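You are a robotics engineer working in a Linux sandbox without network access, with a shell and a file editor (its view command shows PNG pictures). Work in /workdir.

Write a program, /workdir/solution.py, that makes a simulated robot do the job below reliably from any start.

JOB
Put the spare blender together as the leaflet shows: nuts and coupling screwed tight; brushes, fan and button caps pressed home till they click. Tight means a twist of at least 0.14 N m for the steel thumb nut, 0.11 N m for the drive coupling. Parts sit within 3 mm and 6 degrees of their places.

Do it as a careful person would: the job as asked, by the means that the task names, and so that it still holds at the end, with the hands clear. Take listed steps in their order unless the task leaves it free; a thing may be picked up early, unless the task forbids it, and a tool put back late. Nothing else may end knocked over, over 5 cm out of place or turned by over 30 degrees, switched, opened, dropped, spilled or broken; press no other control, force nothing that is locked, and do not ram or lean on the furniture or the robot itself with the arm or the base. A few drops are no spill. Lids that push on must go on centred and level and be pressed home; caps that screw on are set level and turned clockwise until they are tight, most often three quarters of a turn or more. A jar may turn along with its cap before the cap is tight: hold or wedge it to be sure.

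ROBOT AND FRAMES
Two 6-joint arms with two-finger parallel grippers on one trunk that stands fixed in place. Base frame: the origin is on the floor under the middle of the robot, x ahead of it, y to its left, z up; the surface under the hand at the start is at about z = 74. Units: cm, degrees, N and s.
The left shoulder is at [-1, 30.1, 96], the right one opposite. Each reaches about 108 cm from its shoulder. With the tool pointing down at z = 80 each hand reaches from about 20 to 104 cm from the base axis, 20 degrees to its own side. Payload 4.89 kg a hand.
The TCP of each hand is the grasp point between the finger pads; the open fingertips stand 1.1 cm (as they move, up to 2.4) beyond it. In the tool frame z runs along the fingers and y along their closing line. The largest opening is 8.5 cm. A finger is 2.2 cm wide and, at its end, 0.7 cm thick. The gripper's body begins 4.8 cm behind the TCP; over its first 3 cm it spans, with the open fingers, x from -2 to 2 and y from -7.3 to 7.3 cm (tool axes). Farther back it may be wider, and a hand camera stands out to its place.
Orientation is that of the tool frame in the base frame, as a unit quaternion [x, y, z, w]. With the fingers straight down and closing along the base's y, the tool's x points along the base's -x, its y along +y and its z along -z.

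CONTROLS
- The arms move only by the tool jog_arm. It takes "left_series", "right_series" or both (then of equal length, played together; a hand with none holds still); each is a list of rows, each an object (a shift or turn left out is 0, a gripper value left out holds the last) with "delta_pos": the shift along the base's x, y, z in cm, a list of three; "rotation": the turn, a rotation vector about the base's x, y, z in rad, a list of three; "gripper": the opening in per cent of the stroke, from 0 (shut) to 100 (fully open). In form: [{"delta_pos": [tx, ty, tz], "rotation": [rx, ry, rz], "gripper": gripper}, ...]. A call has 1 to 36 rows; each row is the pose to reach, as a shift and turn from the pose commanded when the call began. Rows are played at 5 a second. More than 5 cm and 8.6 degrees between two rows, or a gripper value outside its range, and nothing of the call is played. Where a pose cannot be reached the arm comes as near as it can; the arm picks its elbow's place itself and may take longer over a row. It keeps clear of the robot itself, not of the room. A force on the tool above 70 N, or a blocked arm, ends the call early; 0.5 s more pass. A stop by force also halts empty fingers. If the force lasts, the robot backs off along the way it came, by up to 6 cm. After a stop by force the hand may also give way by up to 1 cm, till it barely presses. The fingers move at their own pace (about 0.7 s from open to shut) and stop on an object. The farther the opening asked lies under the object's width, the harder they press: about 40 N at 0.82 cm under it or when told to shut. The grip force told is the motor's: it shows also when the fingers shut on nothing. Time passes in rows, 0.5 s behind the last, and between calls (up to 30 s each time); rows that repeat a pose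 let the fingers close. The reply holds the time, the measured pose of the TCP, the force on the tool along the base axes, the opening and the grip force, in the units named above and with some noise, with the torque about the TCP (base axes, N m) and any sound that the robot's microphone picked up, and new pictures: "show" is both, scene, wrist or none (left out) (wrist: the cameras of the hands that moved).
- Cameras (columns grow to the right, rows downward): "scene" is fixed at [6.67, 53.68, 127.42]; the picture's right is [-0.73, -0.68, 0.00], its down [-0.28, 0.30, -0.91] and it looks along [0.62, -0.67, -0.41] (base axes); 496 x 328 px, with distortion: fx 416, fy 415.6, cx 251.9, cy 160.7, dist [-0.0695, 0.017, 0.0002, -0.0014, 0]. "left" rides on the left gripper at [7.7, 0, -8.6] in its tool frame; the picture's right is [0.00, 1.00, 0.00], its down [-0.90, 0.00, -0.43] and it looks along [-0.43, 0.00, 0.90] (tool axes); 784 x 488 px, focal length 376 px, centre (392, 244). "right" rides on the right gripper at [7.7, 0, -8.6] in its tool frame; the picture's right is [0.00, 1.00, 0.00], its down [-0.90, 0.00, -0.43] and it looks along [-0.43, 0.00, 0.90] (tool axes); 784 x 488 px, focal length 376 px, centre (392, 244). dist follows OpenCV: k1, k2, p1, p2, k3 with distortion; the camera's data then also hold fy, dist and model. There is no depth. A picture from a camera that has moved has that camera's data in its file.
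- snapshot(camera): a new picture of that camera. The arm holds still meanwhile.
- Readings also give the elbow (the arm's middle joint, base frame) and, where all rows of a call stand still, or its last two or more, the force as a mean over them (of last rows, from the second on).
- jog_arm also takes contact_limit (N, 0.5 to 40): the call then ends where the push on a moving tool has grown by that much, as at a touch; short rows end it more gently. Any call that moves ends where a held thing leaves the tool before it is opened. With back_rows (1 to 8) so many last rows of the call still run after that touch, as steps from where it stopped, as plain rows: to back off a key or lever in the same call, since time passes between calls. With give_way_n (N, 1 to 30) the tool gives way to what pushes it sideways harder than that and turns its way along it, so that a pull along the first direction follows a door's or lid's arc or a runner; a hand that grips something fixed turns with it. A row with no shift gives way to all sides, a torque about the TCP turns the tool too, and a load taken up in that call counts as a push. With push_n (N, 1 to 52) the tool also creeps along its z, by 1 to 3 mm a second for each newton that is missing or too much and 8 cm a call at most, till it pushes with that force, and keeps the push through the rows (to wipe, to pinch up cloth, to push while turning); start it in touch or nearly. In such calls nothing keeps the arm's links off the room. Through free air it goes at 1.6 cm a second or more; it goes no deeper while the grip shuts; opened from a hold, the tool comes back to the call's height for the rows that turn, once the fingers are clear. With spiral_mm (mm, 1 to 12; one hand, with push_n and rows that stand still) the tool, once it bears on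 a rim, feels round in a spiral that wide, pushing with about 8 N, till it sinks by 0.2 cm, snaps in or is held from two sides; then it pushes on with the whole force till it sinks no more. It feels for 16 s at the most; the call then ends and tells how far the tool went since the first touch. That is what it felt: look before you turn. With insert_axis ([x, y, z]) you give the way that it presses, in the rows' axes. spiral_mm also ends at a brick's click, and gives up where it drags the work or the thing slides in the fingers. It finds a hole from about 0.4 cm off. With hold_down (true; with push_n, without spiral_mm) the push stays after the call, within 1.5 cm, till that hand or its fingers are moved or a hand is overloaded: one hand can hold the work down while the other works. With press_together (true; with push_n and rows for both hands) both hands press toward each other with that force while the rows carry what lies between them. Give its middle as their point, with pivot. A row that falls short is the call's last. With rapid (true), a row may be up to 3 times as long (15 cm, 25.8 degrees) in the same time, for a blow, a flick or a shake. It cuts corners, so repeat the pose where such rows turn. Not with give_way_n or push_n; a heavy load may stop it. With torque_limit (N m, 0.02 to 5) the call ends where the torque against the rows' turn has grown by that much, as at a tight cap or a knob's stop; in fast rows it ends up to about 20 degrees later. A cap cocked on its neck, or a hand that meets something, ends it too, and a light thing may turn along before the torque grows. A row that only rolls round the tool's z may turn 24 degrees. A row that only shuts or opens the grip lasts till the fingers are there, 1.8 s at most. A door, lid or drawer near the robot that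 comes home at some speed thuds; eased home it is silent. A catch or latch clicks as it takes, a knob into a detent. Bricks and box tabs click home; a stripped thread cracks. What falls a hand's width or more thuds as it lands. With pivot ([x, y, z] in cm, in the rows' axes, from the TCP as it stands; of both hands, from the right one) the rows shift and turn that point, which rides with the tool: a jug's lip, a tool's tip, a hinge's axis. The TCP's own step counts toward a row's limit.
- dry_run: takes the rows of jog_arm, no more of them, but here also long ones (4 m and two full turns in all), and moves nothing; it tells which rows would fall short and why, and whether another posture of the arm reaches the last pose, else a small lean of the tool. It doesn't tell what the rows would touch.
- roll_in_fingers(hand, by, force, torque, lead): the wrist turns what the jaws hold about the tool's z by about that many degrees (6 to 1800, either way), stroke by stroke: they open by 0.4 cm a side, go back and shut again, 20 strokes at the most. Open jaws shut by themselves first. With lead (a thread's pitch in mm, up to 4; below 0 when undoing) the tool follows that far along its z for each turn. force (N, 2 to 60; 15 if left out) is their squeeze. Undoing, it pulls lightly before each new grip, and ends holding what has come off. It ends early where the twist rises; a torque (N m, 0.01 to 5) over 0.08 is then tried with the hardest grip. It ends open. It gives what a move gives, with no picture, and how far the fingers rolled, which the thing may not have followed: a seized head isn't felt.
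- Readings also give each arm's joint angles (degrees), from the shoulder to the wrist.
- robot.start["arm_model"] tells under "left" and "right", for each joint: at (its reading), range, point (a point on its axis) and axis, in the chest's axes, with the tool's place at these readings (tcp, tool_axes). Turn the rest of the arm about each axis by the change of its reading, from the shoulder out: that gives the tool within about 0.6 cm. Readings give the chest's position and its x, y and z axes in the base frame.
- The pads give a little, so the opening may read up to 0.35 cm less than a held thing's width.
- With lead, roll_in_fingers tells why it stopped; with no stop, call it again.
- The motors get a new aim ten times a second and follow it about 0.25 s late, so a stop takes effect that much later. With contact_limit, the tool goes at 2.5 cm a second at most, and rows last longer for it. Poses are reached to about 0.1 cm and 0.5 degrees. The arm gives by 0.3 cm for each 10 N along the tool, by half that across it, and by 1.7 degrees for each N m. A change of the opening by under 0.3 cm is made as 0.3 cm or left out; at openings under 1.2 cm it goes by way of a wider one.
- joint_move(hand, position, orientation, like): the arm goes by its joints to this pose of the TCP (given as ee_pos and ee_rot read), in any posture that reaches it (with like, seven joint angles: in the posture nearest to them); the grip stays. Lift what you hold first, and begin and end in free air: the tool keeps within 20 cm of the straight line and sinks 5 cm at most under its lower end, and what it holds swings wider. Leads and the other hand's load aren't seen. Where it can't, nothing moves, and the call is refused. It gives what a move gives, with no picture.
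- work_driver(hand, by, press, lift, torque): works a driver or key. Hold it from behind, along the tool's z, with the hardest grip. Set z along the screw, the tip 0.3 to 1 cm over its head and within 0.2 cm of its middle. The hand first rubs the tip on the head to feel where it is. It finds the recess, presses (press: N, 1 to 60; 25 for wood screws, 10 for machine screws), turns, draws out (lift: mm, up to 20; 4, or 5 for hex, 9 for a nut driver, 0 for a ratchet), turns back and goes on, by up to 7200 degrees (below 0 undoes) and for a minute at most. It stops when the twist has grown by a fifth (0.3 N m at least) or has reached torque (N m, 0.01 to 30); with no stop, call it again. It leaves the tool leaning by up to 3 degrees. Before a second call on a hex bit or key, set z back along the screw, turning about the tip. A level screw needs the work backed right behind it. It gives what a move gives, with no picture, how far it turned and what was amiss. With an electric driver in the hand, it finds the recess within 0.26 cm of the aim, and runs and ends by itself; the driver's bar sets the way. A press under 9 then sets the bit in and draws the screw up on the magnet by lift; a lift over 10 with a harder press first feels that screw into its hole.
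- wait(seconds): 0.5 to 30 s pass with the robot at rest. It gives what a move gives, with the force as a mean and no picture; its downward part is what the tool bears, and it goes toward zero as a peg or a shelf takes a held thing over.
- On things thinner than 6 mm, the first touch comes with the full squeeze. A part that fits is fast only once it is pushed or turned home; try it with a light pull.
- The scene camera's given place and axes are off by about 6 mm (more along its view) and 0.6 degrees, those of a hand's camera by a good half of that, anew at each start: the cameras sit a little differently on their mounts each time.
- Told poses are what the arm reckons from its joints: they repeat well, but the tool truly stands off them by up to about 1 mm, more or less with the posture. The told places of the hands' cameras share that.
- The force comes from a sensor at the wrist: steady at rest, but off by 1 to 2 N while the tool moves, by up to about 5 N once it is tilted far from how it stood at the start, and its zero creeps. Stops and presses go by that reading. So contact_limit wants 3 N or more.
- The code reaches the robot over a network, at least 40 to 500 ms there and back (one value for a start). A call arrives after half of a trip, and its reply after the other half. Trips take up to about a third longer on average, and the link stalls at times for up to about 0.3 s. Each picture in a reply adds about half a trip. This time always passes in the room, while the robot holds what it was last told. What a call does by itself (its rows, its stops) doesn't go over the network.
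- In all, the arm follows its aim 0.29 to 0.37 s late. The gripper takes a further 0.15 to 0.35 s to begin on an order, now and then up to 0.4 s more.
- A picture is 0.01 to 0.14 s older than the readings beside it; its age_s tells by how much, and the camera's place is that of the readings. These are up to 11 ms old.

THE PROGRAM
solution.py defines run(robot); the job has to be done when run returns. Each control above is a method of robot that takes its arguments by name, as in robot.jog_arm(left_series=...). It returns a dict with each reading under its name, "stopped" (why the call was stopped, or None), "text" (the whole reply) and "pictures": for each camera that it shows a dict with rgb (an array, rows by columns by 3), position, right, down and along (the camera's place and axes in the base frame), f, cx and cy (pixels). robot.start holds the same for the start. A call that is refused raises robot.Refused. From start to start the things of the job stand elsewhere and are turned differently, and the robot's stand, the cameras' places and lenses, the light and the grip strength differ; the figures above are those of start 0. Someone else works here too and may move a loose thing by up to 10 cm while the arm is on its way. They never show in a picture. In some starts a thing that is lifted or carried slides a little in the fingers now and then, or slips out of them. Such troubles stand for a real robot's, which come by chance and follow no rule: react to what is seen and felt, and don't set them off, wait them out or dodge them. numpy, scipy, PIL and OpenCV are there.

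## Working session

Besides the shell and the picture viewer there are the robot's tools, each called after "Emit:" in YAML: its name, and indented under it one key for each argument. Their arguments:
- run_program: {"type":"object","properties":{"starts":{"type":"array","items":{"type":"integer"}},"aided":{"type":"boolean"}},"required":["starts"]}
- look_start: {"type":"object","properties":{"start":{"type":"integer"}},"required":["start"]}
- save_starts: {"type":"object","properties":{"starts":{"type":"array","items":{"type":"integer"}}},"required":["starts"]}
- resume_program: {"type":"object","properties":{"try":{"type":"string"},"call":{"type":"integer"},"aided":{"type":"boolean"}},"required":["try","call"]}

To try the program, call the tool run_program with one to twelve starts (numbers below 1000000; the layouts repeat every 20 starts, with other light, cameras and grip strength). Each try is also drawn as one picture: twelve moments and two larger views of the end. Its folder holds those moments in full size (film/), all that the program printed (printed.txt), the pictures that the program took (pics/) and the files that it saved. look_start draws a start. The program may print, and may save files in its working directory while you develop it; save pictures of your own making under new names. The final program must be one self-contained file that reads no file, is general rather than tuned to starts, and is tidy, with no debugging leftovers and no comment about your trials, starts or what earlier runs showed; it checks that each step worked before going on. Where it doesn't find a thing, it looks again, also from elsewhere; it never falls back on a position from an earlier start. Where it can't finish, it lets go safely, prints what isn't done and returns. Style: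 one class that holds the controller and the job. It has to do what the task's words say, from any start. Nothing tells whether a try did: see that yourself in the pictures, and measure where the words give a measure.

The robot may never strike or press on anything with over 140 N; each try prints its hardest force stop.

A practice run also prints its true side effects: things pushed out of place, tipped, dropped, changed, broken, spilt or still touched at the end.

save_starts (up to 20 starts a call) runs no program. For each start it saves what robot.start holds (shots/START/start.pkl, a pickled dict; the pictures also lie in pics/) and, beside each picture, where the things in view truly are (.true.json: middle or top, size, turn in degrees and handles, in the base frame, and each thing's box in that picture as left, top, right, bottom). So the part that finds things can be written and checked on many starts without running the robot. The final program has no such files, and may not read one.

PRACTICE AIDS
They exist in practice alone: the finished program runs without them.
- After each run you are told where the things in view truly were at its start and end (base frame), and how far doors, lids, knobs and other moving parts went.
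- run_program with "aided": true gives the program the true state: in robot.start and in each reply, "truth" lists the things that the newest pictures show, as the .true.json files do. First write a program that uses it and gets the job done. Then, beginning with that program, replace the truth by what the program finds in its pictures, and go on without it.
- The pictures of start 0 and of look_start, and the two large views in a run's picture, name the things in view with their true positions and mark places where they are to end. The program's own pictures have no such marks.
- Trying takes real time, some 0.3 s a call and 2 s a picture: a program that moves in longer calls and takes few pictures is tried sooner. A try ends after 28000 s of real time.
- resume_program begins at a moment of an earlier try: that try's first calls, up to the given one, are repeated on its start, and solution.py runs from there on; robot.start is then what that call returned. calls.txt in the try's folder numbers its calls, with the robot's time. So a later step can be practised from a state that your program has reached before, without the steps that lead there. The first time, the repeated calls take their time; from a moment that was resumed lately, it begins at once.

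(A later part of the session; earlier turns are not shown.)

```bash
cd /workdir && wc -l dev/*.py && cat dev/mk.sh && cat dev/job.py
```

```text
   376 dev/core.py
   376 dev/core_old.py
    52 dev/devtail.py
    35 dev/e1.py
    15 dev/e2.py
   145 dev/find.py
    18 dev/g1.py
   337 dev/geo.py
   559 dev/job.py
   277 dev/job_old.py
    29 dev/kin.py
    36 dev/lib0.py
    22 dev/m1.py
    10 dev/m2.py
    17 dev/m3.py
    18 dev/m4.py
    25 dev/m5.py
    15 dev/mont.py
    13 dev/montage.py
   304 dev/move.py
    48 dev/off.py
    30 dev/ortho.py
    23 dev/pfit.py
    15 dev/pr.py
   299 dev/see.py
    14 dev/sm.py
    65 dev/tail0.py
   146 dev/vis.py
     4 dev/x1.py
    44 dev/x2.py
    25 dev/x3.py
     8 dev/x4.py
     8 dev/x5.py
    34 dev/x6.py
     4 dev/x7.py
    14 dev/x8.py
    22 dev/x9.py
     4 dev/xlib.py
  3486 total
#!/bin/bash
# mk.sh experiment.py : builds solution.py from the dev files and an experiment
cd /workdir/dev; cat $(cat ORDER) devtail.py $1 > ../solution.py; python3 -m py_compile ../solution.py; rm -rf ../__pycache__

    # ---- the survey ----

    def scan(self, hand, stops):
        views = []
        for x, y, lean in stops:
            pose = pointing((x, y, 101), 0, lean)
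            arm = posture(hand, pose)
            if arm and 12 < arm.bend < 145:
                self.glide(hand, pose, 8.5)
                views.append(self.look(hand))
        return views

    def scan_table(self):
        """Views of the whole table by the left hand, then by the right one; each time from other places."""
        shift = (0, -6, 4)[self.scans % 3]
        self.scans += 1
        rows, (left, centre, right) = np.array([33, 44, 57, 71, 82]) + shift, np.array([12, -12, -35]) + abs(shift)
        self.glide('right', pointing((50, -35, 104)))
        views = self.scan('left', [(x, left, 0) for x in rows] + [(80 + shift, left, -20)])
        self.glide('left', self.berth('left'))
        return views + self.scan('right', [(x, right, 0) for x in rows] + [(80 + shift, y, -20) for y in (right, centre)]
                                 + [(x, centre, 0) for x in rows[::-1]])

    def calibrate(self):
        """Measures on the plate how the right hand's camera sits on its mount."""
        body, views = [(SHAPES['plate'], np.eye(4))], []
        for yaw, lean in ((-80, 0), (0, -20), (0, 15), (80, 0), (80, -20)):
            pose = pointing(self.plate.pose[:3, 3] + (0, 0, 1.5), yaw, lean) @ frame((0, 0, -19))
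            if np.isfinite(self.strain('right', pose, 8.5)):
                self.glide('right', pose)
                views.append(self.look('right'))
        pose = self.sweep(views[0], body, self.plate.pose, 1.5)
        found = self.fit(views, body, pose, (1, 1, 0.5, 0.05, 0.05, 5), spans=(12, 8, 6, 4, 3, 2, 1.5), calibrate=True)
        self.log('calib', found.pose[:3, 3], turn_of(found.pose), found.change, found.match, len(views))
        self.plate.pose = found.pose

    def survey(self):
        for _ in range(3):
            views = self.scan_table()
            self.gauge_wood(views)
            if self.find_plate(views, self.chart(views, *AREA)):
                break
        else:
            raise RuntimeError('the base plate and the deck are not to be seen')
        self.plate.seat = True
        self.calibrate()
        found = self.fit([view for view in views if view.hand == 'left'], [(SHAPES['plate'], np.eye(4))], self.plate.pose,
                         [0.01] * 6, spans=(12, 8, 6, 4, 3, 2, 1.5), calibrate=True)
        self.log('left', found.change, found.match)
        self.find_parts(views, self.chart(views, *AREA))
        for thing in [thing for thing in self.things if thing.lost]:
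            self.search(thing)

    def look_around(self, point):
        """Views from above of the table around a point."""
        hand = 'right' if posture('right', pointing((point[0] + 9, point[1] + 6, 100))) or point[1] < -5 else 'left'
        if hand == 'left':
            self.park('right')
        views = []
        for x, y in ((-4, -7), (-4, 7), (6, 7), (6, -7)):
            place = np.array([point[0] + x, max(point[1] + y, self.wall + 22), 97])
            poses = [pointing(place - (back, 0, 0), 0, -2 * back) for back in (0, 6, 12)]
            pose = next((pose for pose in poses if np.isfinite(self.strain(hand, pose, 8.5))), None)
            if pose is not None:
                self.travel(hand, pose, 8.5)
                views.append(self.look(hand))
        self.park('left')
        return views

    def search_on(self, views, thing, host, wide):
        """Likely poses of a lost thing on the host, or on the table if there is no host."""
        kind, screens = thing.kind, self.bodies()
        floor, middle = (host.pose[2, 3] + SHAPES[host.kind][0, 6], host.pose[:2, 3]) if host else (TABLE, thing.pose[:2, 3])
        chart = self.chart(views, *(AREA if wide and not host else (middle - 17, middle + 17)), floor)
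        anywhere = not host and (kind == 'board' or wide and not thing.sure)
        allowed = self.on_table(chart) if anywhere else self.may_lie(chart, host)
        for taken_for, place in self.decoys:
            allowed &= (np.hypot(chart.x - place[0], chart.y - place[1]) > 1.5) | (taken_for != kind)
        found = [self.recognise(self.best_views(views, kind, seen.pose, screens, 3), kind, seen, screens)
                 for seen in self.seek(views, chart, kind, KINDS[kind].tilts, 1, allowed, host)[:3]]
        self.log('search', kind, wide, host and host.kind, [(round(float(f.score), 2), carry(f.pose, bounds(SHAPES[kind])[0]), int(f.pose[2, 2].round())) for f in found])
        return found

    def search(self, thing):
        """Finds a thing that was moved or has fallen: first near its last place, then on the whole table."""
        deck, small, found = self.find('deck'), bounds(SHAPES[thing.kind])[2] < 3, []
        hosts = [host for host in [deck, self.find('block')] + [self.plate] * (not deck.seat) if small and not host.lost]
        for wide, enough in ((False, 0.58), (True, 0.45)):
            if wide:
                self.travel('right', pointing((50, -35, 104)))
            views = self.scan_table() if wide else self.look_around(thing.pose[:2, 3])
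            for host in [None] + hosts if views else ():
                if wide or not host or norm(host.pose[:2, 3] - thing.pose[:2, 3]) < 18:
                    found += self.search_on(views, thing, host, wide)
            best = max(found, key=lambda seen: seen.score, default=None)
            if best and best.score > enough:
                thing.pose, thing.lost, thing.sure, thing.fallen = best.pose, False, False, True
                if thing.kind == 'board' and abs(best.pose[2, 2]) > 0.9:
                    self.find_holder(views, best.pose)
                return

    def search_assembly(self):
        """Finds the plate with all that is on it after it was moved."""
        group = self.assembly()
        top = next(thing for kind in ('deck', 'housing', 'plate') for thing in group if thing.kind == kind)
        views, middle = self.look_around(top.pose[:2, 3]), top.pose[:2, 3]
        for thing in group:
            thing.lost = True
        found = self.seek(views, self.chart(views, middle - 22, middle + 22, top.pose[2, 3]), top.kind, [0], 1, True)
        self.log('search assembly', [(f.score, f.pose[:3, 3]) for f in found])
        if not found or found[0].score < 0.3:
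            raise RuntimeError('the plate is not to be seen')
        change = found[0].pose @ spin(180 * (found[0].pose[:3, 0] @ top.pose[:3, 0] < 0)) @ inverse(top.pose)
        for thing in group:
            thing.pose, thing.lost = change @ thing.pose, False

    # ---- handling ----

    def side_view(self, hand, tool, width, point):
        """A second, higher pose of the tool from which the hand's camera sees a point from another side."""
        poses = [frame(point, (0, 0, yaw)) @ shifted(tool, -point) for yaw in (70, -70, 45, -45)]
        poses += [shifted(tool, spin(bearing)[:3, :3] @ np.cross(tool[:3, 1], (0, 0, -6))) for bearing in (135, 225, 90, 270)]
        roll, load = posture(hand, tool).roll if posture(hand, tool) else 0, self.load_of(hand)
        for pose, lift in ((pose, lift) for lift in (3, 6) for pose in poses):
            arm, gaps = self.gaps(hand, raised(pose, lift), width, load and load.thing, load)
            if arm and arm.bend > 12 and abs(arm.roll) < 168 and abs(arm.roll - roll) < 100 and gaps.min() > 1.3:
                return raised(pose, lift)
        return raised(tool, 5)

    def sight(self, plan):
        """Measures a thing from two places over it; tells whether the plan still holds."""
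        hand, thing, opening = plan.hand, plan.thing, plan.width + 1.4
        above, views, guesses = raised(thing.pose @ inverse(plan.hold), 5), [], [(thing.pose, 1.0)]
        for pose in (self.side_view(hand, above, opening, thing.pose[:3, 3]), above):
            self.travel(hand, pose, opening)
            views.insert(0, self.look(hand))
            seen = max((self.examine(views, thing.kind, *guess, self.bodies(thing), 0.15) for guess in guesses),
                       key=lambda seen: seen.match)
            guesses.append((seen.pose, 0))
            if thing.fallen and len(views) > 1:
                seen = self.recognise(views, thing.kind, seen, self.bodies(thing), 1.1)
            self.log('seen', thing.kind, seen.pose[:3, 3], seen.pose[:3, 3] - thing.pose[:3, 3], seen.change[3:], 'match', seen.match, 'paint', seen.paint, 'spread', 10 * seen.spread[:3])
            self.show('seen', views[0], [(SHAPES[thing.kind], seen.pose)])
            if (seen.match < 0.4 or seen.paint < 0.15) if len(views) > 1 else (seen.count > 20 and seen.match < 0.2):
                thing.lost = True
                if not thing.sure:
                    self.decoys.append((thing.kind, thing.pose[:2, 3]))
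                raise RuntimeError(f'the {thing.kind} is not where it was')
        seen.pose[2, 3] += max(0, TABLE - 0.04 - carry(seen.pose, skin(thing.kind))[:, 2].min())
        shift, turn = seen.pose[:3, 3] - thing.pose[:3, 3], turn_of(inverse(thing.pose) @ seen.pose)
        if thing.kind == 'board' and abs(seen.pose[2, 2]) < 0.9:
            level = shifted(turned(thing.pose, (0, 0, thing.pose[2, :3] @ turn)), shift * (1, 1, 0))
            plan.hold = plan.hold @ inverse(level) @ seen.pose
        thing.pose, thing.sure, thing.fallen = seen.pose, True, thing.fallen and seen.pose[2, 2] < 0.9
        return norm(shift) < 0.6 and norm(turn) < 5

    def take(self, plan):
        hand, thing = plan.hand, plan.thing
        tool = thing.pose @ inverse(plan.hold)
        self.glide(hand, raised(tool, 3), step=2.5)
        self.settle(hand, raised(tool, 3))
        if self.nudge(hand, (0, 0, -3), 0.5, contact_limit=8):
            self.nudge(hand, (0, 0, 4))
            thing.lost = True
            thing.barred.append(tool[:3, 1])
            raise RuntimeError(f'the fingers met something over the {thing.kind}')
        self.settle(hand, tool)
        hold = inverse(self.tool(hand)) @ thing.pose
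        hold[1, 3] = plan.hold[1, 3]
        unloaded = self.state[hand + '_wrist_force'][2]
        self.grip(hand, max(plan.width - KINDS[thing.kind].squeeze, 0))
        self.rep(hand, 'grip', tool)
        broad, giver = thing.kind in BULKY or thing.kind == 'board' and plan.width > 1, self.load
        self.load = Record(hand=hand, thing=thing, hold=hold, width=plan.width, source=giver.source if giver else thing.pose,
                           unloaded=unloaded, broad=broad)
        if giver:
            self.relieve(giver)
        self.check_grip()
        view = self.look(hand)
        self.load.hold = self.measure_hold(view, (0.06, 0.1, 0.02, 1, 0.3, 2) if broad else (0.06, 0.05, 0.01, 0.1, 0.1, 0.1))[0]
        self.load.looks = self.measure_slide(view)[0]
        self.lift(2.5)

    def relieve(self, giver):
        """Takes the giving hand away, if the other one has got the thing."""
        if not self.gripping():
            self.load = giver
            raise RuntimeError(f'the {giver.thing.kind} was not handed over')
        self.grip(giver.hand, giver.width + 1.4)
        self.nudge(giver.hand, -8 * self.tool(giver.hand)[:3, 2], 2)
        self.park(giver.hand)

    def hand_over(self, board, goals):
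        """Holds the board upright with the left hand, from which the right one takes it by its faces."""
        for _ in range(4):
            hold = self.load.hold
            self.park('right')
            self.travel('left', HANDOVER @ spin(180 * (hold[2, 0] < 0)) @ inverse(hold))
            self.check_grip()
            board.pose, board.fallen = self.tool('left') @ hold, True
            plan = self.plan(board, board.pose, goals, (0,), ['right'])
            if plan and self.sight(plan):
                self.take(plan)
                return plan
            self.load.hold = inverse(self.tool('left')) @ board.pose
        raise RuntimeError('the board was not handed over')

    def lift(self, height):
        """Draws the held thing up; lets it go where it was if more than its own weight comes along."""
        load, start = self.load, self.tool(self.load.hand)
        self.nudge(load.hand, (0, 0, height), 0.5)
        self.rep(load.hand, 'lifted', start)
        self.check_grip()
        weight = min(load.unloaded, 0) - self.state[load.hand + '_wrist_force'][2]
        if weight > (9 if load.thing.kind in BULKY else 3.8):
            self.sink(start @ load.hold, 0)
            self.release()
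            raise RuntimeError(f'the {load.thing.kind} is stuck')

    def gripping(self):
        hand = self.load.hand
        return self.state[hand + '_grip_force'] > 4 and abs(self.width(hand) - self.load.width) < min(0.45, 0.6 * self.load.width)

    def check_grip(self):
        if not self.gripping():
            self.rep(self.load.hand, 'LOST')
            raise RuntimeError(f'the {self.load.thing.kind} is not in the fingers')

    def measure_hold(self, view, doubt, starts=((0, 0),)):
        """How the thing sits in the fingers, by the best of fits that begin so far aside and down; and their match."""
        tool, solids = self.tool(self.load.hand), SHAPES[self.load.thing.kind]
        view, screens = Record(**{**vars(view), 'held': []}), self.bodies(self.load.thing)
        grip = tool @ frame((0, 0, 1.8))
        body = [(solids, inverse(grip) @ tool @ self.load.hold)]
        axes = np.c_[np.cross(tool[:3, 1], (0, 0, 1)), tool[:3, 1], (0, 0, 1)]
        fits = [self.fit([view], body, shifted(grip, axes @ (aside, 0, -down)), doubt, screens, (5, 4, 3, 2, 1.5), axes)
                for aside, down in starts]
        found = max(fits, key=lambda seen: seen.match + 0.2 * min(seen.pose[2, 3] - grip[2, 3], 0))
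        change = inverse(grip) @ found.pose
        self.log('held', len(starts), self.load.thing.kind, change[:3, 3], turn_of(change), 'match', found.match, found.count)
        self.show('held%d' % len(starts), view, [(solids, found.pose @ body[0][1])])
        return inverse(tool) @ found.pose @ body[0][1], found.match
< truncated lines 287-314 >
...        if not thing.lost and not any(thing is other for other in group + [self.load and self.load.thing])]
        bodies = [(SHAPES[thing.kind], inverse(host.pose) @ thing.pose) for thing in group]
        found = self.fit(views, bodies, self.sweep(views[0], bodies, host.pose, 0.6, screens=screens), (0.5, 0.5, 0.15, 0.1, 0.1, 3), screens)
        if found.match < 0.35:
            host.lost = True
            raise RuntimeError(f'the {host.kind} is not where it was')
        self.log('group', found.pose[:3, 3] - host.pose[:3, 3], turn_of(found.pose), 'match', found.match, found.count)
        for thing, (_, offset) in zip(group, bodies):
            thing.pose = found.pose @ offset
        screens += [(SHAPES[thing.kind], thing.pose) for thing in group if thing is not host]
        found = self.fit(views, [(SHAPES[host.kind], np.eye(4))], host.pose, (0.15, 0.15, 0.05, 0.3, 0.3, 3), screens, (7, 5, 4, 3, 2, 1.5))
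        self.log('host', host.kind, found.change, 'match', found.match, found.count, 'spread', 10 * found.spread[:3])
        host.pose = found.pose
        self.show('host', views[0], [(SHAPES[thing.kind], thing.pose) for thing in group])

    def aim(self, plan, host, entry, guide=None):
        """Carries the thing over its place and measures where that is."""
        hand, offset = plan.hand, inverse(host.pose) @ plan.goal
        above, views = raised(plan.goal @ inverse(self.load.hold), entry + (7 if plan.thing.kind == 'fan' else 3)), []
        twice = guide or host.kind == 'holder'
        for pose in ([self.side_view(hand, above, self.load.width, plan.goal[:3, 3])] if twice else []) + [above]:
            self.travel(hand, pose)
            self.check_grip()
            views.insert(0, self.look(hand))
        if not self.check_hold(views[0]) and host.seat:
            raise RuntimeError(f'the {plan.thing.kind} has slid in the fingers')
        self.locate(views, host)
        goal = host.pose @ offset
        if guide:
            body, tip = [(SHAPES[guide], np.eye(4))], raised(goal, entry)
            found = self.fit(views, body, self.sweep(views[0], body, tip, 0.3), (0.3, 0.3, 0.1, 0.1, 0.1, 0.1))
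            self.log('tip', found.pose[:3, 3] - tip[:3, 3], 'match', found.match, found.count)
            self.show('tip', views[0], [(SHAPES[guide], found.pose)])
            if found.match > 0.35:
                goal[:2, 3] = found.pose[:2, 3]
        return goal

    def release(self):
        load = self.load
        load.thing.pose = self.tool(load.hand) @ load.hold
        self.load = None
        self.grip(load.hand, max(load.width + 0.7, 1.4))
        self.nudge(load.hand, (0, 0, 3))

    def height(self, goal):
        """How far the held thing is above the goal."""
        self.check_grip()
        return (self.tool(self.load.hand) @ self.load.hold)[2, 3] - goal[2, 3]

    def sink(self, goal, beyond):
        """Goes down to a little beyond the goal, again after each touch that gives."""
        before, left = np.inf, self.height(goal)
        while before - left > 0.1 and left > 0.1:
            stopped = self.nudge(self.load.hand, (0, 0, -left - beyond), max(0.2, left / 24), contact_limit=8)
            self.rep(self.load.hand, 'down', goal @ inverse(self.load.hold))
            before, left = left, self.height(goal)
            if not stopped:
                break

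    def lower(self, goal, entry, beyond):
        above = raised(goal @ inverse(self.load.hold), entry + 0.5)
        self.glide(self.load.hand, above, step=1.5)
        self.settle(self.load.hand, above)
        self.sink(goal, beyond)

    def spiral(self):
        self.jog(self.load.hand, np.zeros((3, 3)), push_n=8, spiral_mm=4, insert_axis=[0, 0, -1])
        self.rep(self.load.hand, 'spiral')

    def feel(self, step, goal):
        """Finds the way in for a part that has stayed on a rim: by a push, or else in a spiral."""
        rim_height = step.entry - step.short - 0.3
        if self.height(goal) > rim_height:
            self.jog('right', np.zeros((3, 3)), push_n=16 if step.kind == 'seal' else 8)
            self.rep('right', 'push 0', goal @ inverse(self.load.hold))
        if self.height(goal) > rim_height:
            self.spiral()

    def press(self, forces, goal):
        """Pushes harder and harder, till something clicks."""
        for force in forces:
            self.jog('right', np.zeros((4, 3)), push_n=force)
            self.rep('right', 'push %d' % force, goal)
            if self.clicked:
                break
        self.nudge('right', (0, 0, 0.033 * force))

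    def tamp(self, step, goal):
        """Presses a part home with the fingertips on its top, where it can't slide in them."""
        self.grip('right', 1.2 if step.guide else 0)
        self.nudge('right', (0, 0, -2.6), 0.25, contact_limit=5)
        self.press((16, 26, 36, 46, 52) if step.click else (16, 32, 46), raised(goal, SHAPES[step.kind][:, 6].max() + 2.43))
        self.nudge('right', (0, 0, 3))

    def screw(self, step):
        """Rolls a part down its thread till the twist comes at once; undoes it if that comes too soon or never."""
        hand, rolled, start = self.load.hand, 0, self.tool(self.load.hand)
        self.jog(hand, np.zeros((4, 3)), push_n=8)
        for _ in range(5):
            reply = self.call('roll_in_fingers', hand=hand, by=1440, force=15, torque=1.35 * step.twist, lead=1.0)
            self.rep(hand, 'roll', start)
            rolled, tight = rolled + reply['fingers rolled'], 'torque' in (reply['stopped'] or '')
            if reply['stopped'] and (not tight or reply['fingers rolled'] < 45):
                break
        if tight and rolled > 720:
            return True
        self.call('roll_in_fingers', hand=hand, by=-min(rolled + 360, 1800), force=30, lead=-1.0)
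        self.rep(hand, 'undone', start)
        self.grip(hand, self.load.width - KINDS[step.kind].squeeze)
        return False

    def find(self, kind):
        return next(thing for thing in self.things if thing.kind == kind)

    def stand_up(self, plan):
        """Puts a brush or the board into its stand."""
        thing = plan.thing
        for tries_left in (2, 1, 0):
            goal = plan.goal = self.aim(plan, self.find(STANDS[thing.kind]), 0.7)
            self.lower(goal, 0.7, 0)
            if self.height(goal) > 0.4:
                self.spiral()
            if self.height(goal) < 0.4 or not tries_left:
                break
            self.lift(1)
        self.release()
        thing.pose = raised(goal, -0.85) if thing.kind == 'brush' else raised(goal, -0.6) @ stance('board', 0)

    def set_down(self, plan):
        if plan.thing.kind in STANDS and plan.goal[2, 2] > 0.9:
            return self.stand_up(plan)
        self.travel(plan.hand, raised(plan.goal @ inverse(self.load.hold), 1.2))
        rest = raised(plan.goal, min(0, TABLE - carry(plan.goal, skin(plan.thing.kind))[:, 2].min()))
        self.sink(rest, 0.3)
        self.release()
        plan.thing.pose, plan.thing.lost = rest, False

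    def drag(self, thing):
        """Draws a thing that no grasp fits into the open, with the shut fingers on its top."""
        way, top = self.way_out(thing), carry(thing.pose, bounds(SHAPES[thing.kind])[0])
        top[2] = carry(thing.pose, skin(thing.kind))[:, 2].max()
        touches = product(HANDS, (pinch(top, yaw, lean, 0) for yaw in range(0, 360, 20) for lean in LEANS[:5]))
        strain, hand, tool = min(((sum(self.strain(hand, shifted(tool, share * way), 0, thing) for share in (0, 0.5, 1)), hand, tool)
                                  for hand, tool in touches), key=lambda touch: touch[0])
        self.log('plan drag', hand, strain, way, tool[:3, 2])
        if np.isinf(strain):
            raise RuntimeError(f'no hand can get at the {thing.kind}')
        self.park('right' if hand == 'left' else 'left')
        self.travel(hand, raised(tool, 2), 0)
        thing.lost = True
        if self.nudge(hand, (0, 0, -4), 0.25, contact_limit=4):
            self.jog(hand, np.zeros((4, 3)), push_n=6)
            self.rep(hand, 'touch', tool)
            self.nudge(hand, way, 0.2, push_n=6)
            self.rep(hand, 'dragged', tool)
        self.nudge(hand, (0, 0, 4))

    def fetch(self, step):
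        """Takes a part for the step in the right hand, by way of a resting place if need be."""
        for _ in range(8):
            if any(thing.lost for thing in self.assembly()):
                self.search_assembly()
            for thing in [thing for thing in self.things if thing.lost and thing.kind in (step.kind, STANDS.get(step.kind))]:
                self.search(thing)
                if thing.lost:
                    raise RuntimeError(f'the {thing.kind} is not to be seen')
            seat = raised(self.find(step.host).pose @ step.seat, step.short)
            goals = [seat @ spin(yaw) for yaw in range(0, 360, KINDS[step.kind].period or 12)]
            things = [thing for thing in self.things if thing.kind == step.kind and not thing.seat]
            plan = min(filter(None, (self.next_move(thing, goals) for thing in things)), key=lambda plan: plan.strain, default=None)
            if not plan:
                self.drag(things[0])
                continue
            self.log('plan', step.kind, plan.hand, plan.strain, 'direct' if plan.goals is goals else 'relay', plan.goal[:3, 3],
                     'tool z', (plan.thing.pose @ inverse(plan.hold))[:3, 2], 'x', (plan.goal @ inverse(plan.hold))[:3, 0])
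            self.park('right' if plan.hand == 'left' else 'left')
            if self.sight(plan):
                self.take(plan)
                if plan.goals is goals:
                    return plan
                if not plan.goals:
                    return self.hand_over(plan.thing, goals)
                self.set_down(plan)
        raise RuntimeError(f'the {step.kind} does not stay where it is put')

    def confirm(self, thing, seat, fast):
        """Looks from two sides whether a part that was let go sits in its place."""
        above = raised(self.tool('right'), 2)
        self.glide('right', above)
        views = [self.look('right')]
        self.travel('right', self.side_view('right', above, self.width('right'), seat[:3, 3]))
        views.append(self.look('right'))
        body, turn = [(SHAPES[thing.kind], frame(turn=turn_of(stance(thing.kind, 0))))], 2 if KINDS[thing.kind].period else 0.01
        fits = [self.fit(views, body, raised(seat, lift), (0.15, 0.15, 0.4, 1, 1, turn), self.bodies(thing), (6, 4, 3, 2, 1.5))
                for lift in (0, 0.4, 0.8)]
        seen = max(fits, key=lambda seen: seen.match)
        self.log('placed', thing.kind, seen.pose[:3, 3] - seat[:3, 3], seen.change[3:], 'match', np.array([f.match for f in fits]), seen.count,
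                 'paint', self.paint_match(views, SHAPES[thing.kind], seen.pose, self.bodies(thing)))
        self.show('placed', views[0], [(SHAPES[thing.kind], seen.pose)])
        self.show('placed2', views[1], [(SHAPES[thing.kind], seen.pose)])
        if not fast and seen.match < 0.35:
            thing.pose, thing.lost = seat, True
            raise RuntimeError(f'the {thing.kind} is not in its place')
        if not fast and seen.pose[2, 3] - seat[2, 3] > 0.45:
            thing.pose = seen.pose
            raise RuntimeError(f'the {thing.kind} sits too high')
        thing.pose = seat

    def enter(self, step, goal):
        """Takes the held part down onto or into its guide; tells whether it got there."""
        entry = step.entry - step.short
        self.lower(goal, entry, 0 if step.short else 0.3)
        self.feel(step, goal)
        if not step.short and not step.twist:
            self.press((8, 16) if step.tight or self.height(goal) > 0.15 else (8,), goal @ inverse(self.load.hold))
        return self.height(goal) < (0.5 if step.kind in BULKY else entry - 0.27)

    def insert(self, step, plan):
        thing, self.clicked = plan.thing, False
        for _ in range(2):
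            goal = plan.goal = self.aim(plan, self.find(step.host), step.entry - step.short, step.guide)
            self.keep(goal=goal)
            if self.enter(step, goal) and (not step.twist or self.screw(step)):
                break
            self.log('NOT HOME')
            self.lift(step.entry + 1 - self.height(goal))
        else:
            raise RuntimeError(f'the {step.kind} does not go in')
        self.release()
        if step.tight and not self.clicked:
            self.tamp(step, goal)
        self.confirm(thing, raised(goal, -step.short), self.clicked or step.twist)
        if step.click and not self.clicked:
            raise RuntimeError(f'the {step.kind} has not clicked')
        thing.seat = True

    def recover(self):
        """Empties the hand after a mishap."""
        load = self.load
        if load:
            load.thing.fallen = True
            self.park('right' if load.hand == 'left' else 'left')
        if load and self.gripping():
            for places in (places for tilt in (0, 270, 90, 180) for places in self.resting_places(load.thing, tilt)):
                goal = self.best_goal(load.hand, load.thing, load.hold, load.width, places)[1]
                if goal is not None:
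                    return self.set_down(Record(hand=load.hand, thing=load.thing, goal=goal))
            self.set_down(Record(hand=load.hand, thing=load.thing, goal=load.source))
        elif load:
            thing, place, self.load = load.thing, self.tool(load.hand) @ load.hold, None
            thing.lost = norm((place - load.source)[:2, 3]) > 3
            thing.pose = place if thing.lost else load.source
            self.grip(load.hand, load.width + 0.7)
            self.nudge(load.hand, (0, 0, 4))

    def complete(self, step):
        for attempt in range(8):
            try:
                self.recover()
                return self.insert(step, self.fetch(step))
            except RuntimeError as trouble:
                self.log('!!!!', trouble)
        raise RuntimeError(f'the {step.kind} could not be put in')

    def withdraw(self):
        """Sets down what is still held and takes the hands away from the work."""
        for action in (self.recover, self.let_go, lambda: self.park('right'), lambda: self.park('left')):
            try:
                action()
            except RuntimeError as trouble:
                print(f'While withdrawing: {trouble}.')

    def let_go(self):
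        if self.load:
            self.nudge(self.load.hand, (0, 0, -18), contact_limit=8)
            self.release()

    def run(self):
        done = 0
        try:
            self.survey()
            for step in STEPS:
                self.complete(step)
                done += 1
            print('The blender is put together.')
        except RuntimeError as trouble:
            print(f'Not finished: {trouble}. Still to be put in: {", ".join(step.kind for step in STEPS[done:])}.')
        if self.wall is not None:
            self.withdraw()
```

```bash
cd /workdir && cat dev/geo.py
```

```text
from functools import lru_cache
from itertools import product
from types import SimpleNamespace as Record

import cv2
import numpy as np
from numpy.linalg import inv as inverse, norm
from scipy.spatial import cKDTree
from scipy.spatial.transform import Rotation

TABLE = 74.0
PAIR = (-1, 1)
HANDS = ('right', 'left')
TOP, FOOT, SIDES = 1, 2, 4
ALL = TOP | FOOT | SIDES
MIX = np.array([[0.4, 0.9, 0.3], [0.45, -0.9, 0.5], [0.15, 0, -0.8]], np.float32)
UNMIX = inverse(MIX)

# Log brightness, red over green and green over blue, all against the table's wood; then their tolerances.
PAINTS = {
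    'wood': (0.0, 0.0, 0.0, 0.7, 0.07, 0.09), 'orange': (-0.25, 0.44, 0.36, 0.5, 0.16, 0.22),
    'white': (0.45, -0.17, -0.26, 0.3, 0.08, 0.12), 'cream': (0.3, -0.14, -0.19, 0.45, 0.07, 0.1),
    'steel': (-0.05, -0.18, -0.32, 0.4, 0.08, 0.12), 'grey': (-0.6, -0.21, -0.36, 0.4, 0.08, 0.12),
    'black': (-1.1, -0.17, -0.32, 0.45, 0.1, 0.15), 'brass': (-0.4, 0.05, 0.65, 0.55, 0.12, 0.3),
    'lacquer': (-0.9, -0.8, 0.08, 0.6, 0.35, 0.25), 'navy': (-0.6, -0.4, -0.95, 0.6, 0.25, 0.35),
    'green': (-0.35, -0.72, 0.3, 0.5, 0.25, 0.22), 'blue': (-0.4, -0.8, -0.8, 0.5, 0.3, 0.25),
    'yellow': (-0.05, -0.02, 0.85, 0.5, 0.12, 0.3), 'red': (-0.45, 0.85, -0.38, 0.5, 0.3, 0.22),
    'nylon': (-0.15, -0.18, -0.28, 0.55, 0.06, 0.08),
}


def frame(position=(0, 0, 0), turn=(0, 0, 0)):
    pose = np.eye(4)
    pose[:3, :3] = Rotation.from_rotvec(np.radians(turn)).as_matrix()
    pose[:3, 3] = position
    return pose


def spin(angle):
    return frame(turn=(0, 0, angle))


def pointing(position, yaw=0.0, lean=0.0):
    return frame(position, (0, 0, yaw)) @ frame(turn=(0, 180 + lean, 0))


def shifted(pose, shift):
    pose = pose.copy()
    pose[:3, 3] += shift
    return pose


def raised(pose, height):
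    return shifted(pose, (0, 0, height))


def turned(pose, turn):
    return frame(pose[:3, 3], turn) @ shifted(pose, -pose[:3, 3])


def carry(pose, points):
    return np.asarray(points) @ pose[:3, :3].T + pose[:3, 3]


def turn_of(matrix):
    return np.degrees(Rotation.from_matrix(matrix[:3, :3]).as_rotvec())


def slab(x, y, half_x, half_y, corner, low, high, paint=None, edges=ALL, hole=False):
    return x, y, half_x, half_y, corner, low, high, edges, hole, list(PAINTS).index(paint) if paint else -1


def disc(x, y, radius, low, high, paint=None, edges=ALL):
    return slab(x, y, radius, radius, radius, low, high, paint, edges)


def bore(x, y, radius, low, high, edges=TOP):
    return slab(x, y, radius, radius, radius, low, high, None, edges, True)


def distances(solids, points):
    points = points[..., None, :]
    gap_x = np.abs(points[..., 0] - solids[:, 0]) - solids[:, 2] + solids[:, 4]
    gap_y = np.abs(points[..., 1] - solids[:, 1]) - solids[:, 3] + solids[:, 4]
    flat = np.hypot(gap_x.clip(0), gap_y.clip(0)) + np.maximum(gap_x, gap_y).clip(None, 0) - solids[:, 4]
    tall = np.maximum(solids[:, 5] - points[..., 2], points[..., 2] - solids[:, 6]) - 0.1 * solids[:, 8]
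    return np.hypot(flat.clip(0), tall.clip(0)) + np.maximum(flat, tall).clip(None, 0)


def distance(solids, points):
    each, holes = distances(solids, points), solids[:, 8] > 0
    nearest = each[..., ~holes].min(-1)
    return np.maximum(nearest, -each[..., holes].min(-1)) if holes.any() else nearest


def bounds(solids):
    middle = np.array([0, 0, (solids[:, 5].min() + solids[:, 6].max()) / 2])
    across = (norm(np.abs(solids[:, :2]) + solids[:, 2:4] - solids[:, 4:5], axis=1) + solids[:, 4]).max()
    return middle, across, np.hypot(across, np.ptp(solids[:, 5:7]) / 2)


def cast(solids, pose, origins, ends, margin=0.0):
    """The way that each ray goes till it enters the solids; infinite where it misses them."""
    origins, ends = np.broadcast_arrays(carry(inverse(pose), origins), carry(inverse(pose), ends))
    lengths = norm(ends - origins, axis=1)
    ways = (ends - origins) / lengths[:, None]
    middle, _, size = bounds(solids)
    along = ((middle - origins) * ways).sum(1)
    live = np.flatnonzero((((middle - origins) ** 2).sum(1) - along ** 2 < size ** 2) & (along > -size))
    gone, limit = np.maximum(along - size, 0.07), np.minimum(along + size, lengths - margin)
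    hits = np.full(len(origins), np.inf)
    while len(live):
        gap = distance(solids, origins[live] + ways[live] * gone[live, None])
        hits[live[gap < -0.02]] = gone[live[gap < -0.02]]
        gone[live] += np.maximum(gap, 0.05 + 0.02 * np.minimum(gone[live], 3))
        live = live[(gap >= -0.02) & (gone[live] < limit[live])]
    return hits


def rim(half_x, half_y, corner, step):
    pieces = []
    for quarter in range(4):
        a, b = (half_y, half_x) if quarter % 2 else (half_x, half_y)
        count = int(round(2 * (b - corner) / step))
        along = ((np.arange(count) + 0.5) / max(count, 1) * 2 - 1) * (b - corner)
        line = np.array([a + 1j * along, np.full(count, 1j)])
        count = max(int(round(np.pi / 2 * corner / step)), 3 * (corner == a))
        arc = np.exp(0.5j * np.pi * (np.arange(count) + 0.5) / max(count, 1))
        bend = np.array([complex(a - corner, b - corner) + corner * arc, 1j * arc])
        pieces.append(np.hstack([line, bend]) * 1j ** quarter)
    return np.hstack(pieces)


def outline(solids, eye, step):
    """Points on the edges that may show from the eye, and the edges' directions."""
    rows = [np.zeros((0, 6))]
    for x, y, half_x, half_y, corner, low, high, edges, _, _ in solids[solids[:, 7] > 0]:
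        at, way = rim(half_x, half_y, corner, step)
        for flag, z in ((TOP, high), (FOOT, low)):
            if int(edges) & flag:
                rows.append(np.c_[x + at.real, y + at.imag, np.full(len(at), z), way.real, way.imag, 0 * at.real])
        toward = complex(eye[0] - x, eye[1] - y)
        if int(edges) & SIDES and corner == half_x == half_y and abs(toward) > corner:
            sides = [corner * np.exp(1j * (np.angle(toward) + j * np.arccos(corner / abs(toward)))) for j in PAIR]
        elif int(edges) & SIDES and corner == 0:
            sides = [complex(i * half_x, j * half_y) for i, j in product(PAIR, PAIR)]
        else:
            sides = []
        for side in sides:
            heights = np.arange(low + step / 2, high, step)
            rows.append(np.outer(heights, (0, 0, 1, 0, 0, 0)) + (x + side.real, y + side.imag, 0, 0, 0, 1))
    rows = np.vstack(rows)
    return rows[:, :3], rows[:, 3:]


def patches(solids, pose, eye, count=16):
    """Points of the painted surfaces that face the eye, and the numbers of their paints."""
    middle, _, size = bounds(solids)
    middle = carry(pose, middle)
    across = np.linalg.svd((middle - eye)[None])[2][1:]
    line = np.linspace(-size, size, count)
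    ends = 2 * (middle + np.array(list(product(line, line))) @ across) - eye
    hits = cast(solids, pose, eye[None], ends)
    ways = (ends - eye)[np.isfinite(hits)]
    points = eye + ways * (hits[np.isfinite(hits)] / norm(ways, axis=1))[:, None]
    filled = solids[solids[:, 8] == 0]
    paints = filled[distances(filled, carry(inverse(pose), points)).argmin(1), 9].astype(int)
    return points[paints >= 0], paints[paints >= 0]


STUDS = [(2.2 + 2.7 * i, 2.7 * j) for i in PAIR for j in PAIR]
RODS = [(-2.6, 5.5 * j) for j in PAIR]
BUTTONS = {'green': (-5.87, 4.8), 'blue': (-5.87, 1.6), 'yellow': (-5.87, -1.6), 'red': (-5.87, -4.8)}
SHAPES = {name: np.array(solids, float) for name, solids in {
    'plate': [slab(0, 0, 8.3, 7, 1.45, 0, 1.53, 'grey', TOP), disc(-5.7, -4.5, 1.07, 1.53, 2.75, 'black'),
              bore(-5.7, -4.5, 0.85, 1.63, 2.75, 0), slab(-5.5, 1.6, 0.67, 3.47, 0.1, 1.53, 2.96, 'black')]
             + [disc(x, y, 0.25, 1.53, 4.15, None, 0) for x, y in STUDS]
             + [disc(x, y, 0.26, 1.53, 11.1, None, SIDES) for x, y in RODS]
             + [disc(x, y, 0.3, 11.1, 12.88, None, SIDES) for x, y in RODS]
             + [disc(x, y, 0.19, 12.8, 13.0, None, TOP) for x, y in RODS],
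    'block': [slab(0, 0, 1.4, 4.18, 0.3, 0, 1.93, 'grey', TOP)] + [bore(0, 2.4 * j, 0.33, 0.2, 1.93) for j in PAIR],
    'holder': [slab(0, 0, 2.0, 3.98, 0.4, 0, 1.3, 'grey', TOP), slab(0, 0, 0.145, 3.07, 0, 0.2, 1.3, None, TOP, True)],
    'mount': [disc(0, 0, 0.79, 0, 1.38, 'orange'), bore(0, 0, 0.32, 0, 1.38, TOP | FOOT)],
    'motor': [slab(0, 0, 3.48, 4.19, 0.55, 0, 0.4, 'grey', TOP), disc(0, 0, 2.2, 0.4, 5.1, 'steel', TOP),
              disc(0, 0, 2.56, 1.4, 4.1), disc(0, 0, 1.89, 5.1, 5.5, 'steel', TOP),
              disc(0, 0, 0.39, 5.5, 10.25, None, TOP | SIDES)]
             + [bore(2.7 * i, 2.7 * j, 0.36, 0, 0.4) for i in PAIR for j in PAIR]
             + [disc(0, 3.35 * j, 0.75, 0.4, 3.78, 'black') for j in PAIR]
             + [bore(0, 3.35 * j, 0.33, 2, 3.78) for j in PAIR],
    'brush': [disc(0, 0, 0.31, 0.1, 1.5, 'black', FOOT | SIDES), disc(0, 0, 0.68, 1.5, 2.88, 'brass')],
    'fan': [disc(0, 0, 2.7, 0, 0.15, 'nylon', TOP), disc(0, 0, 2.4, 0.15, 1.2, 'nylon', 0),
            disc(0, 0, 0.8, 0, 1.35, 'nylon', TOP), bore(0, 0, 0.41, 0, 1.35)],
    'capacitor': [disc(0, 0, 0.79, 0, 3.0, 'navy', FOOT | SIDES), disc(0, 0, 0.77, 3.0, 3.17, 'steel', TOP)],
    'board': [slab(0, 0, 0.1, 3, 0, 0, 5.5, 'lacquer'), slab(-0.6, 1.58, 0.5, 0.8, 0, 2.0, 3.2, 'black'),
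              slab(-0.2, -1.22, 0.1, 0.87, 0, 2.2, 2.9, 'black', 0)],
    'housing': [slab(0, 0, 8.3, 7, 1.45, 0, 9.2, 'cream'), slab(0, 0, 7.92, 6.62, 1.07, 0, 9.2, None, TOP | FOOT, True)],
    'deck': [slab(0, 0, 8.3, 7, 1.45, 0, 0.55, 'grey', TOP), disc(2.2, 0, 4.4, 0.55, 2.15, 'grey', TOP),
             bore(2.2, 0, 4.0, 0.65, 2.15), bore(2.2, 0, 0.55, 0, 0.55)]
            + [bore(x, y, 0.34, 0, 0.55) for x, y in RODS]
            + [disc(x, y, 0.87, 0.45, 0.6, None, TOP) for x, y in BUTTONS.values()]
            + [disc(x, y, 0.28, 0.55, 1.3, None, 0) for x, y in BUTTONS.values()],
    'nut': [disc(0, 0, 0.57, 0, 0.6, 'steel', FOOT | SIDES), disc(0, 0, 1.03, 0.6, 1.98, 'steel'),
            bore(0, 0, 0.3, 0, 1.98, TOP | FOOT)],
    'seal': [disc(0, 0, 1.3, 0, 0.88, 'white'), bore(0, 0, 0.42, 0, 0.88, TOP | FOOT)],
    'coupling': [disc(0, 0, 1.49, 0, 1.37, 'black'), disc(0, 0, 0.05, 1.37, 2.0, None, 0), bore(0, 0, 0.42, 0, 0.9, FOOT)],
    **{colour: [disc(0, 0, 1.02, 0, 1.15, colour), disc(0, 0, 0.86, 1.15, 1.3, colour, TOP), bore(0, 0, 0.33, 0, 0.7, FOOT)]
       for colour in BUTTONS},
    'shaft': [disc(0, 0, 0.25, -0.1, 0, None, TOP), disc(0, 0, 0.41, -1.0, -0.3, None, TOP)],
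    'rod': [disc(0, 0, 0.18, -0.1, 0, None, TOP), disc(0, 0, 0.33, -1.3, -0.15, None, TOP | SIDES)],
}.items()}


def reach_of_tips(width):
    return 2.43 - 0.0235 * (width - 1) ** 2


def finger_solids(width):
    tip, swing = reach_of_tips(width), np.arccos((width / 2 - 0.57) / 5.75) - 1.0
    knuckle = np.array([3.06 + 3.17 * np.cos(swing), 3.17 * np.sin(swing) - 8.35])
    link = np.linspace((width / 2 + 2.55, tip - 5.1), knuckle, 4)
    solids = []
    for j in PAIR:
        solids += [slab(0, j * (width / 2 + 0.37), 1.12, 0.37, 0, tip - 3.9, tip + 0.03),
                   slab(0, j * (width / 2 + 1.0), 0.85, 0.35, 0, tip - 3.9, tip - 0.6),
                   slab(0, j * (width / 2 + 1.7), 1.6, 1.65, 0, tip - 6.0, tip - 3.8),
                   slab(0, j * (width / 4 + 1.2), 2.0, 0.9 + width / 4 * 0.5, 0, -8.0, tip - 4.0)]
        for (near, low), (far, high) in zip(link, link[1:]):
            solids.append(slab(0, j * (max(near, far) - 0.6), 1.6, 1.4, 0, high - 0.8, low))
    return np.array(solids, float)


def hand_solids(width):
    return np.vstack([finger_solids(width), slab(0, 0, 2, 4.5, 0, -8, -4.8), slab(0, 0, 3.1, 4.3, 1, -10, -7.8),
                      disc(0, 0, 4, -20, -10), slab(-4.3, 0, 1.3, 1.8, 0, -12, -8.2), slab(6.6, 0, 3.5, 1.6, 0, -12, -8.1)])


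@lru_cache(None)
def skin(kind):
    points = []
    for x, y, half_x, half_y, corner, low, high, *_ in SHAPES[kind]:
        at = rim(half_x, half_y, corner, 0.3 + 0.025 * half_x)[0] + complex(x, y)
        points += [np.c_[at.real, at.imag, np.full(len(at), z)] for z in np.linspace(high, low, int(high - low) + 2)]
    return np.vstack(points)


def corners(solids):
    signs = np.array(list(product(PAIR, PAIR, PAIR)))
    middles, halves = np.c_[solids[:, :2], solids[:, 5:7].mean(1)], np.c_[solids[:, 2:4], np.ptp(solids[:, 5:7], axis=1) / 2]
    return middles[:, None] + halves[:, None] * signs


def posture(hand, pose):
    """The arm's posture for a pose of its tool, with balls that cover its links; None if out of reach."""
    mirror = np.array([1, 1 if hand == 'right' else -1, 1.0])
    base, up = np.array([6, -42, 96.0]), np.array([0, 0, 1.0])
    tool_x, tool_z = pose[:3, 0] * mirror, pose[:3, 2] * mirror
    wrist = pose[:3, 3] * mirror - base - 24.2 * tool_z
    if norm(wrist[:2]) < 25:
        return None
    swing = np.arctan2(wrist[1], wrist[0]) - np.arcsin(13.4 / norm(wrist[:2]))
    out, side = np.array([np.cos(swing), np.sin(swing), 0]), np.array([-np.sin(swing), np.cos(swing), 0])
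    pitch = np.arctan2(-tool_z @ out, -tool_z[2])
    link = out * np.cos(pitch) - up * np.sin(pitch)
    end = wrist - 10 * link - 12.7 * side
    bend = ((end @ out) ** 2 + end[2] ** 2 - 42.5 ** 2 - 39.2 ** 2) / (2 * 42.5 * 39.2)
    if abs(bend) >= 1:
        return None
    bend = np.arccos(bend)
    lift = np.arctan2(end @ out, end[2]) - np.arctan2(39.2 * np.sin(bend), 42.5 + 39.2 * np.cos(bend))
    roll = np.arctan2(-tool_x @ np.cross(tool_z, link), -tool_x @ link)
    elbow = 42.5 * (out * np.sin(lift) + up * np.cos(lift)) + 0.7 * side
    balls = [(elbow + side, 6.0), ((elbow + 2 * end) / 3, 6.0), ((elbow + 6 * end) / 7, 6.0), (end, 6.1), (end + 6 * side, 4.3),
             (wrist - 11.8 * link, 4.3), (wrist - 5 * link, 4.3), (wrist - 1.8 * tool_z, 4.3), (wrist + 5 * tool_z, 4.0)]
    return Record(bend=np.degrees(bend), roll=np.degrees(roll), skew=np.degrees(np.arcsin(tool_z @ side)),
                  balls=np.array([[*((centre + base) * mirror), radius] for centre, radius in balls]))


def sample(image, pixels):
    flat = pixels.reshape(-1, 2).astype(np.float32)
    flat = np.vstack([flat, np.zeros((-len(flat) % 1024 or 1024, 2), np.float32)]).reshape(-1, 1024, 2)
    values = cv2.remap(image, flat, None, cv2.INTER_LINEAR)
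    return values.reshape(-1, *image.shape[2:])[:pixels.size // 2].reshape(*pixels.shape[:-1], *image.shape[2:])


def edge_field(mixed):
    """Per pixel the doubled angle of the gradient, as a vector that nears length 1 on a clear edge."""
    dx, dy = (cv2.Sobel(mixed, cv2.CV_32F, *order) / 8 for order in ((1, 0), (0, 1)))
    xx, xy, yy = (cv2.transform(a * b, np.ones((1, 3), np.float32)) for a, b in ((dx, dx), (dx, dy), (dy, dy)))
    return np.dstack([xx - yy, 2 * xy]) / (xx + yy + (0.03 * (mixed[..., 0] + 25)) ** 2)[..., None]


def shade_of(mixed):
    """Log brightness, red over green and green over blue."""
    return np.log((mixed @ UNMIX).clip(0) + 8) @ np.array([[1 / 3, 1, 0], [1 / 3, -1, 1], [1 / 3, 0, -1]], np.float32)


def likeness(shades, paints):
    table = np.array(list(PAINTS.values()), np.float32)[paints]
    return np.exp(-0.5 * (((shades - table[..., :3]) / table[..., 3:]) ** 2).sum(-1))


def stance(kind, tilt):
    """The pose of a thing that rests at the origin, tipped over by a multiple of 90 degrees."""
    if kind == 'board' and not tilt:
        return frame((0, 0, 0.2), (0, -3.5, 0))
    pose = frame(turn=(0, tilt, 0)) @ frame(-bounds(SHAPES[kind])[0])
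    return raised(pose, -carry(pose, corners(SHAPES[kind]))[..., 2].min())


def pinch(point, yaw, lean, width):
    """The tool pose that brings the lowest corners of pads, this far apart, down to the point."""
    aside = np.clip(lean / 45, -1, 1) * 1.1
    pose = pointing(point, yaw, lean) @ frame((aside, 0, -reach_of_tips(width)))
    return raised(pose, (1.1 - abs(aside)) * np.sin(np.radians(abs(lean))))


def between(start, goal, step, detour=0):
    """Tool poses on the way from one to the other, with lean and yaw changing evenly."""
    def split(pose):
        axis = np.cross((0, 0, -1), pose[:3, 2])
        lean = axis / (norm(axis) + 1e-9) * np.degrees(np.arctan2(norm(axis), -pose[2, 2]))
        level = frame(turn=-lean) @ pose
        return np.r_[pose[:3, 3], lean, np.degrees(np.arctan2(-level[1, 0], -level[0, 0]))]
    a, b = split(start), split(goal)
    b[6] = a[6] + (b[6] - a[6] + 180) % 360 - 180 + 360 * detour
    count = int(max(norm(b[:3] - a[:3]) / step, (norm(b[3:6] - a[3:6]) + abs(b[6] - a[6])) / 8)) + 1
    return [frame(c[:3], c[3:6]) @ pointing((0, 0, 0), c[6]) for c in np.linspace(a, b, count + 1)[1:]]


def route(hand, start, goal, step=4.0):
    """The way between two tool poses on which the wrist stays within half a turn of its middle."""
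    for detour in (0, 1, -1):
        path = between(start, goal, step, detour)
        rolls = [arm.roll for arm in (posture(hand, pose) for pose in [start] + path) if arm]
        if np.abs(np.diff(rolls)).max(initial=0) < 90:
            return path
    return between(start, goal, step)
```

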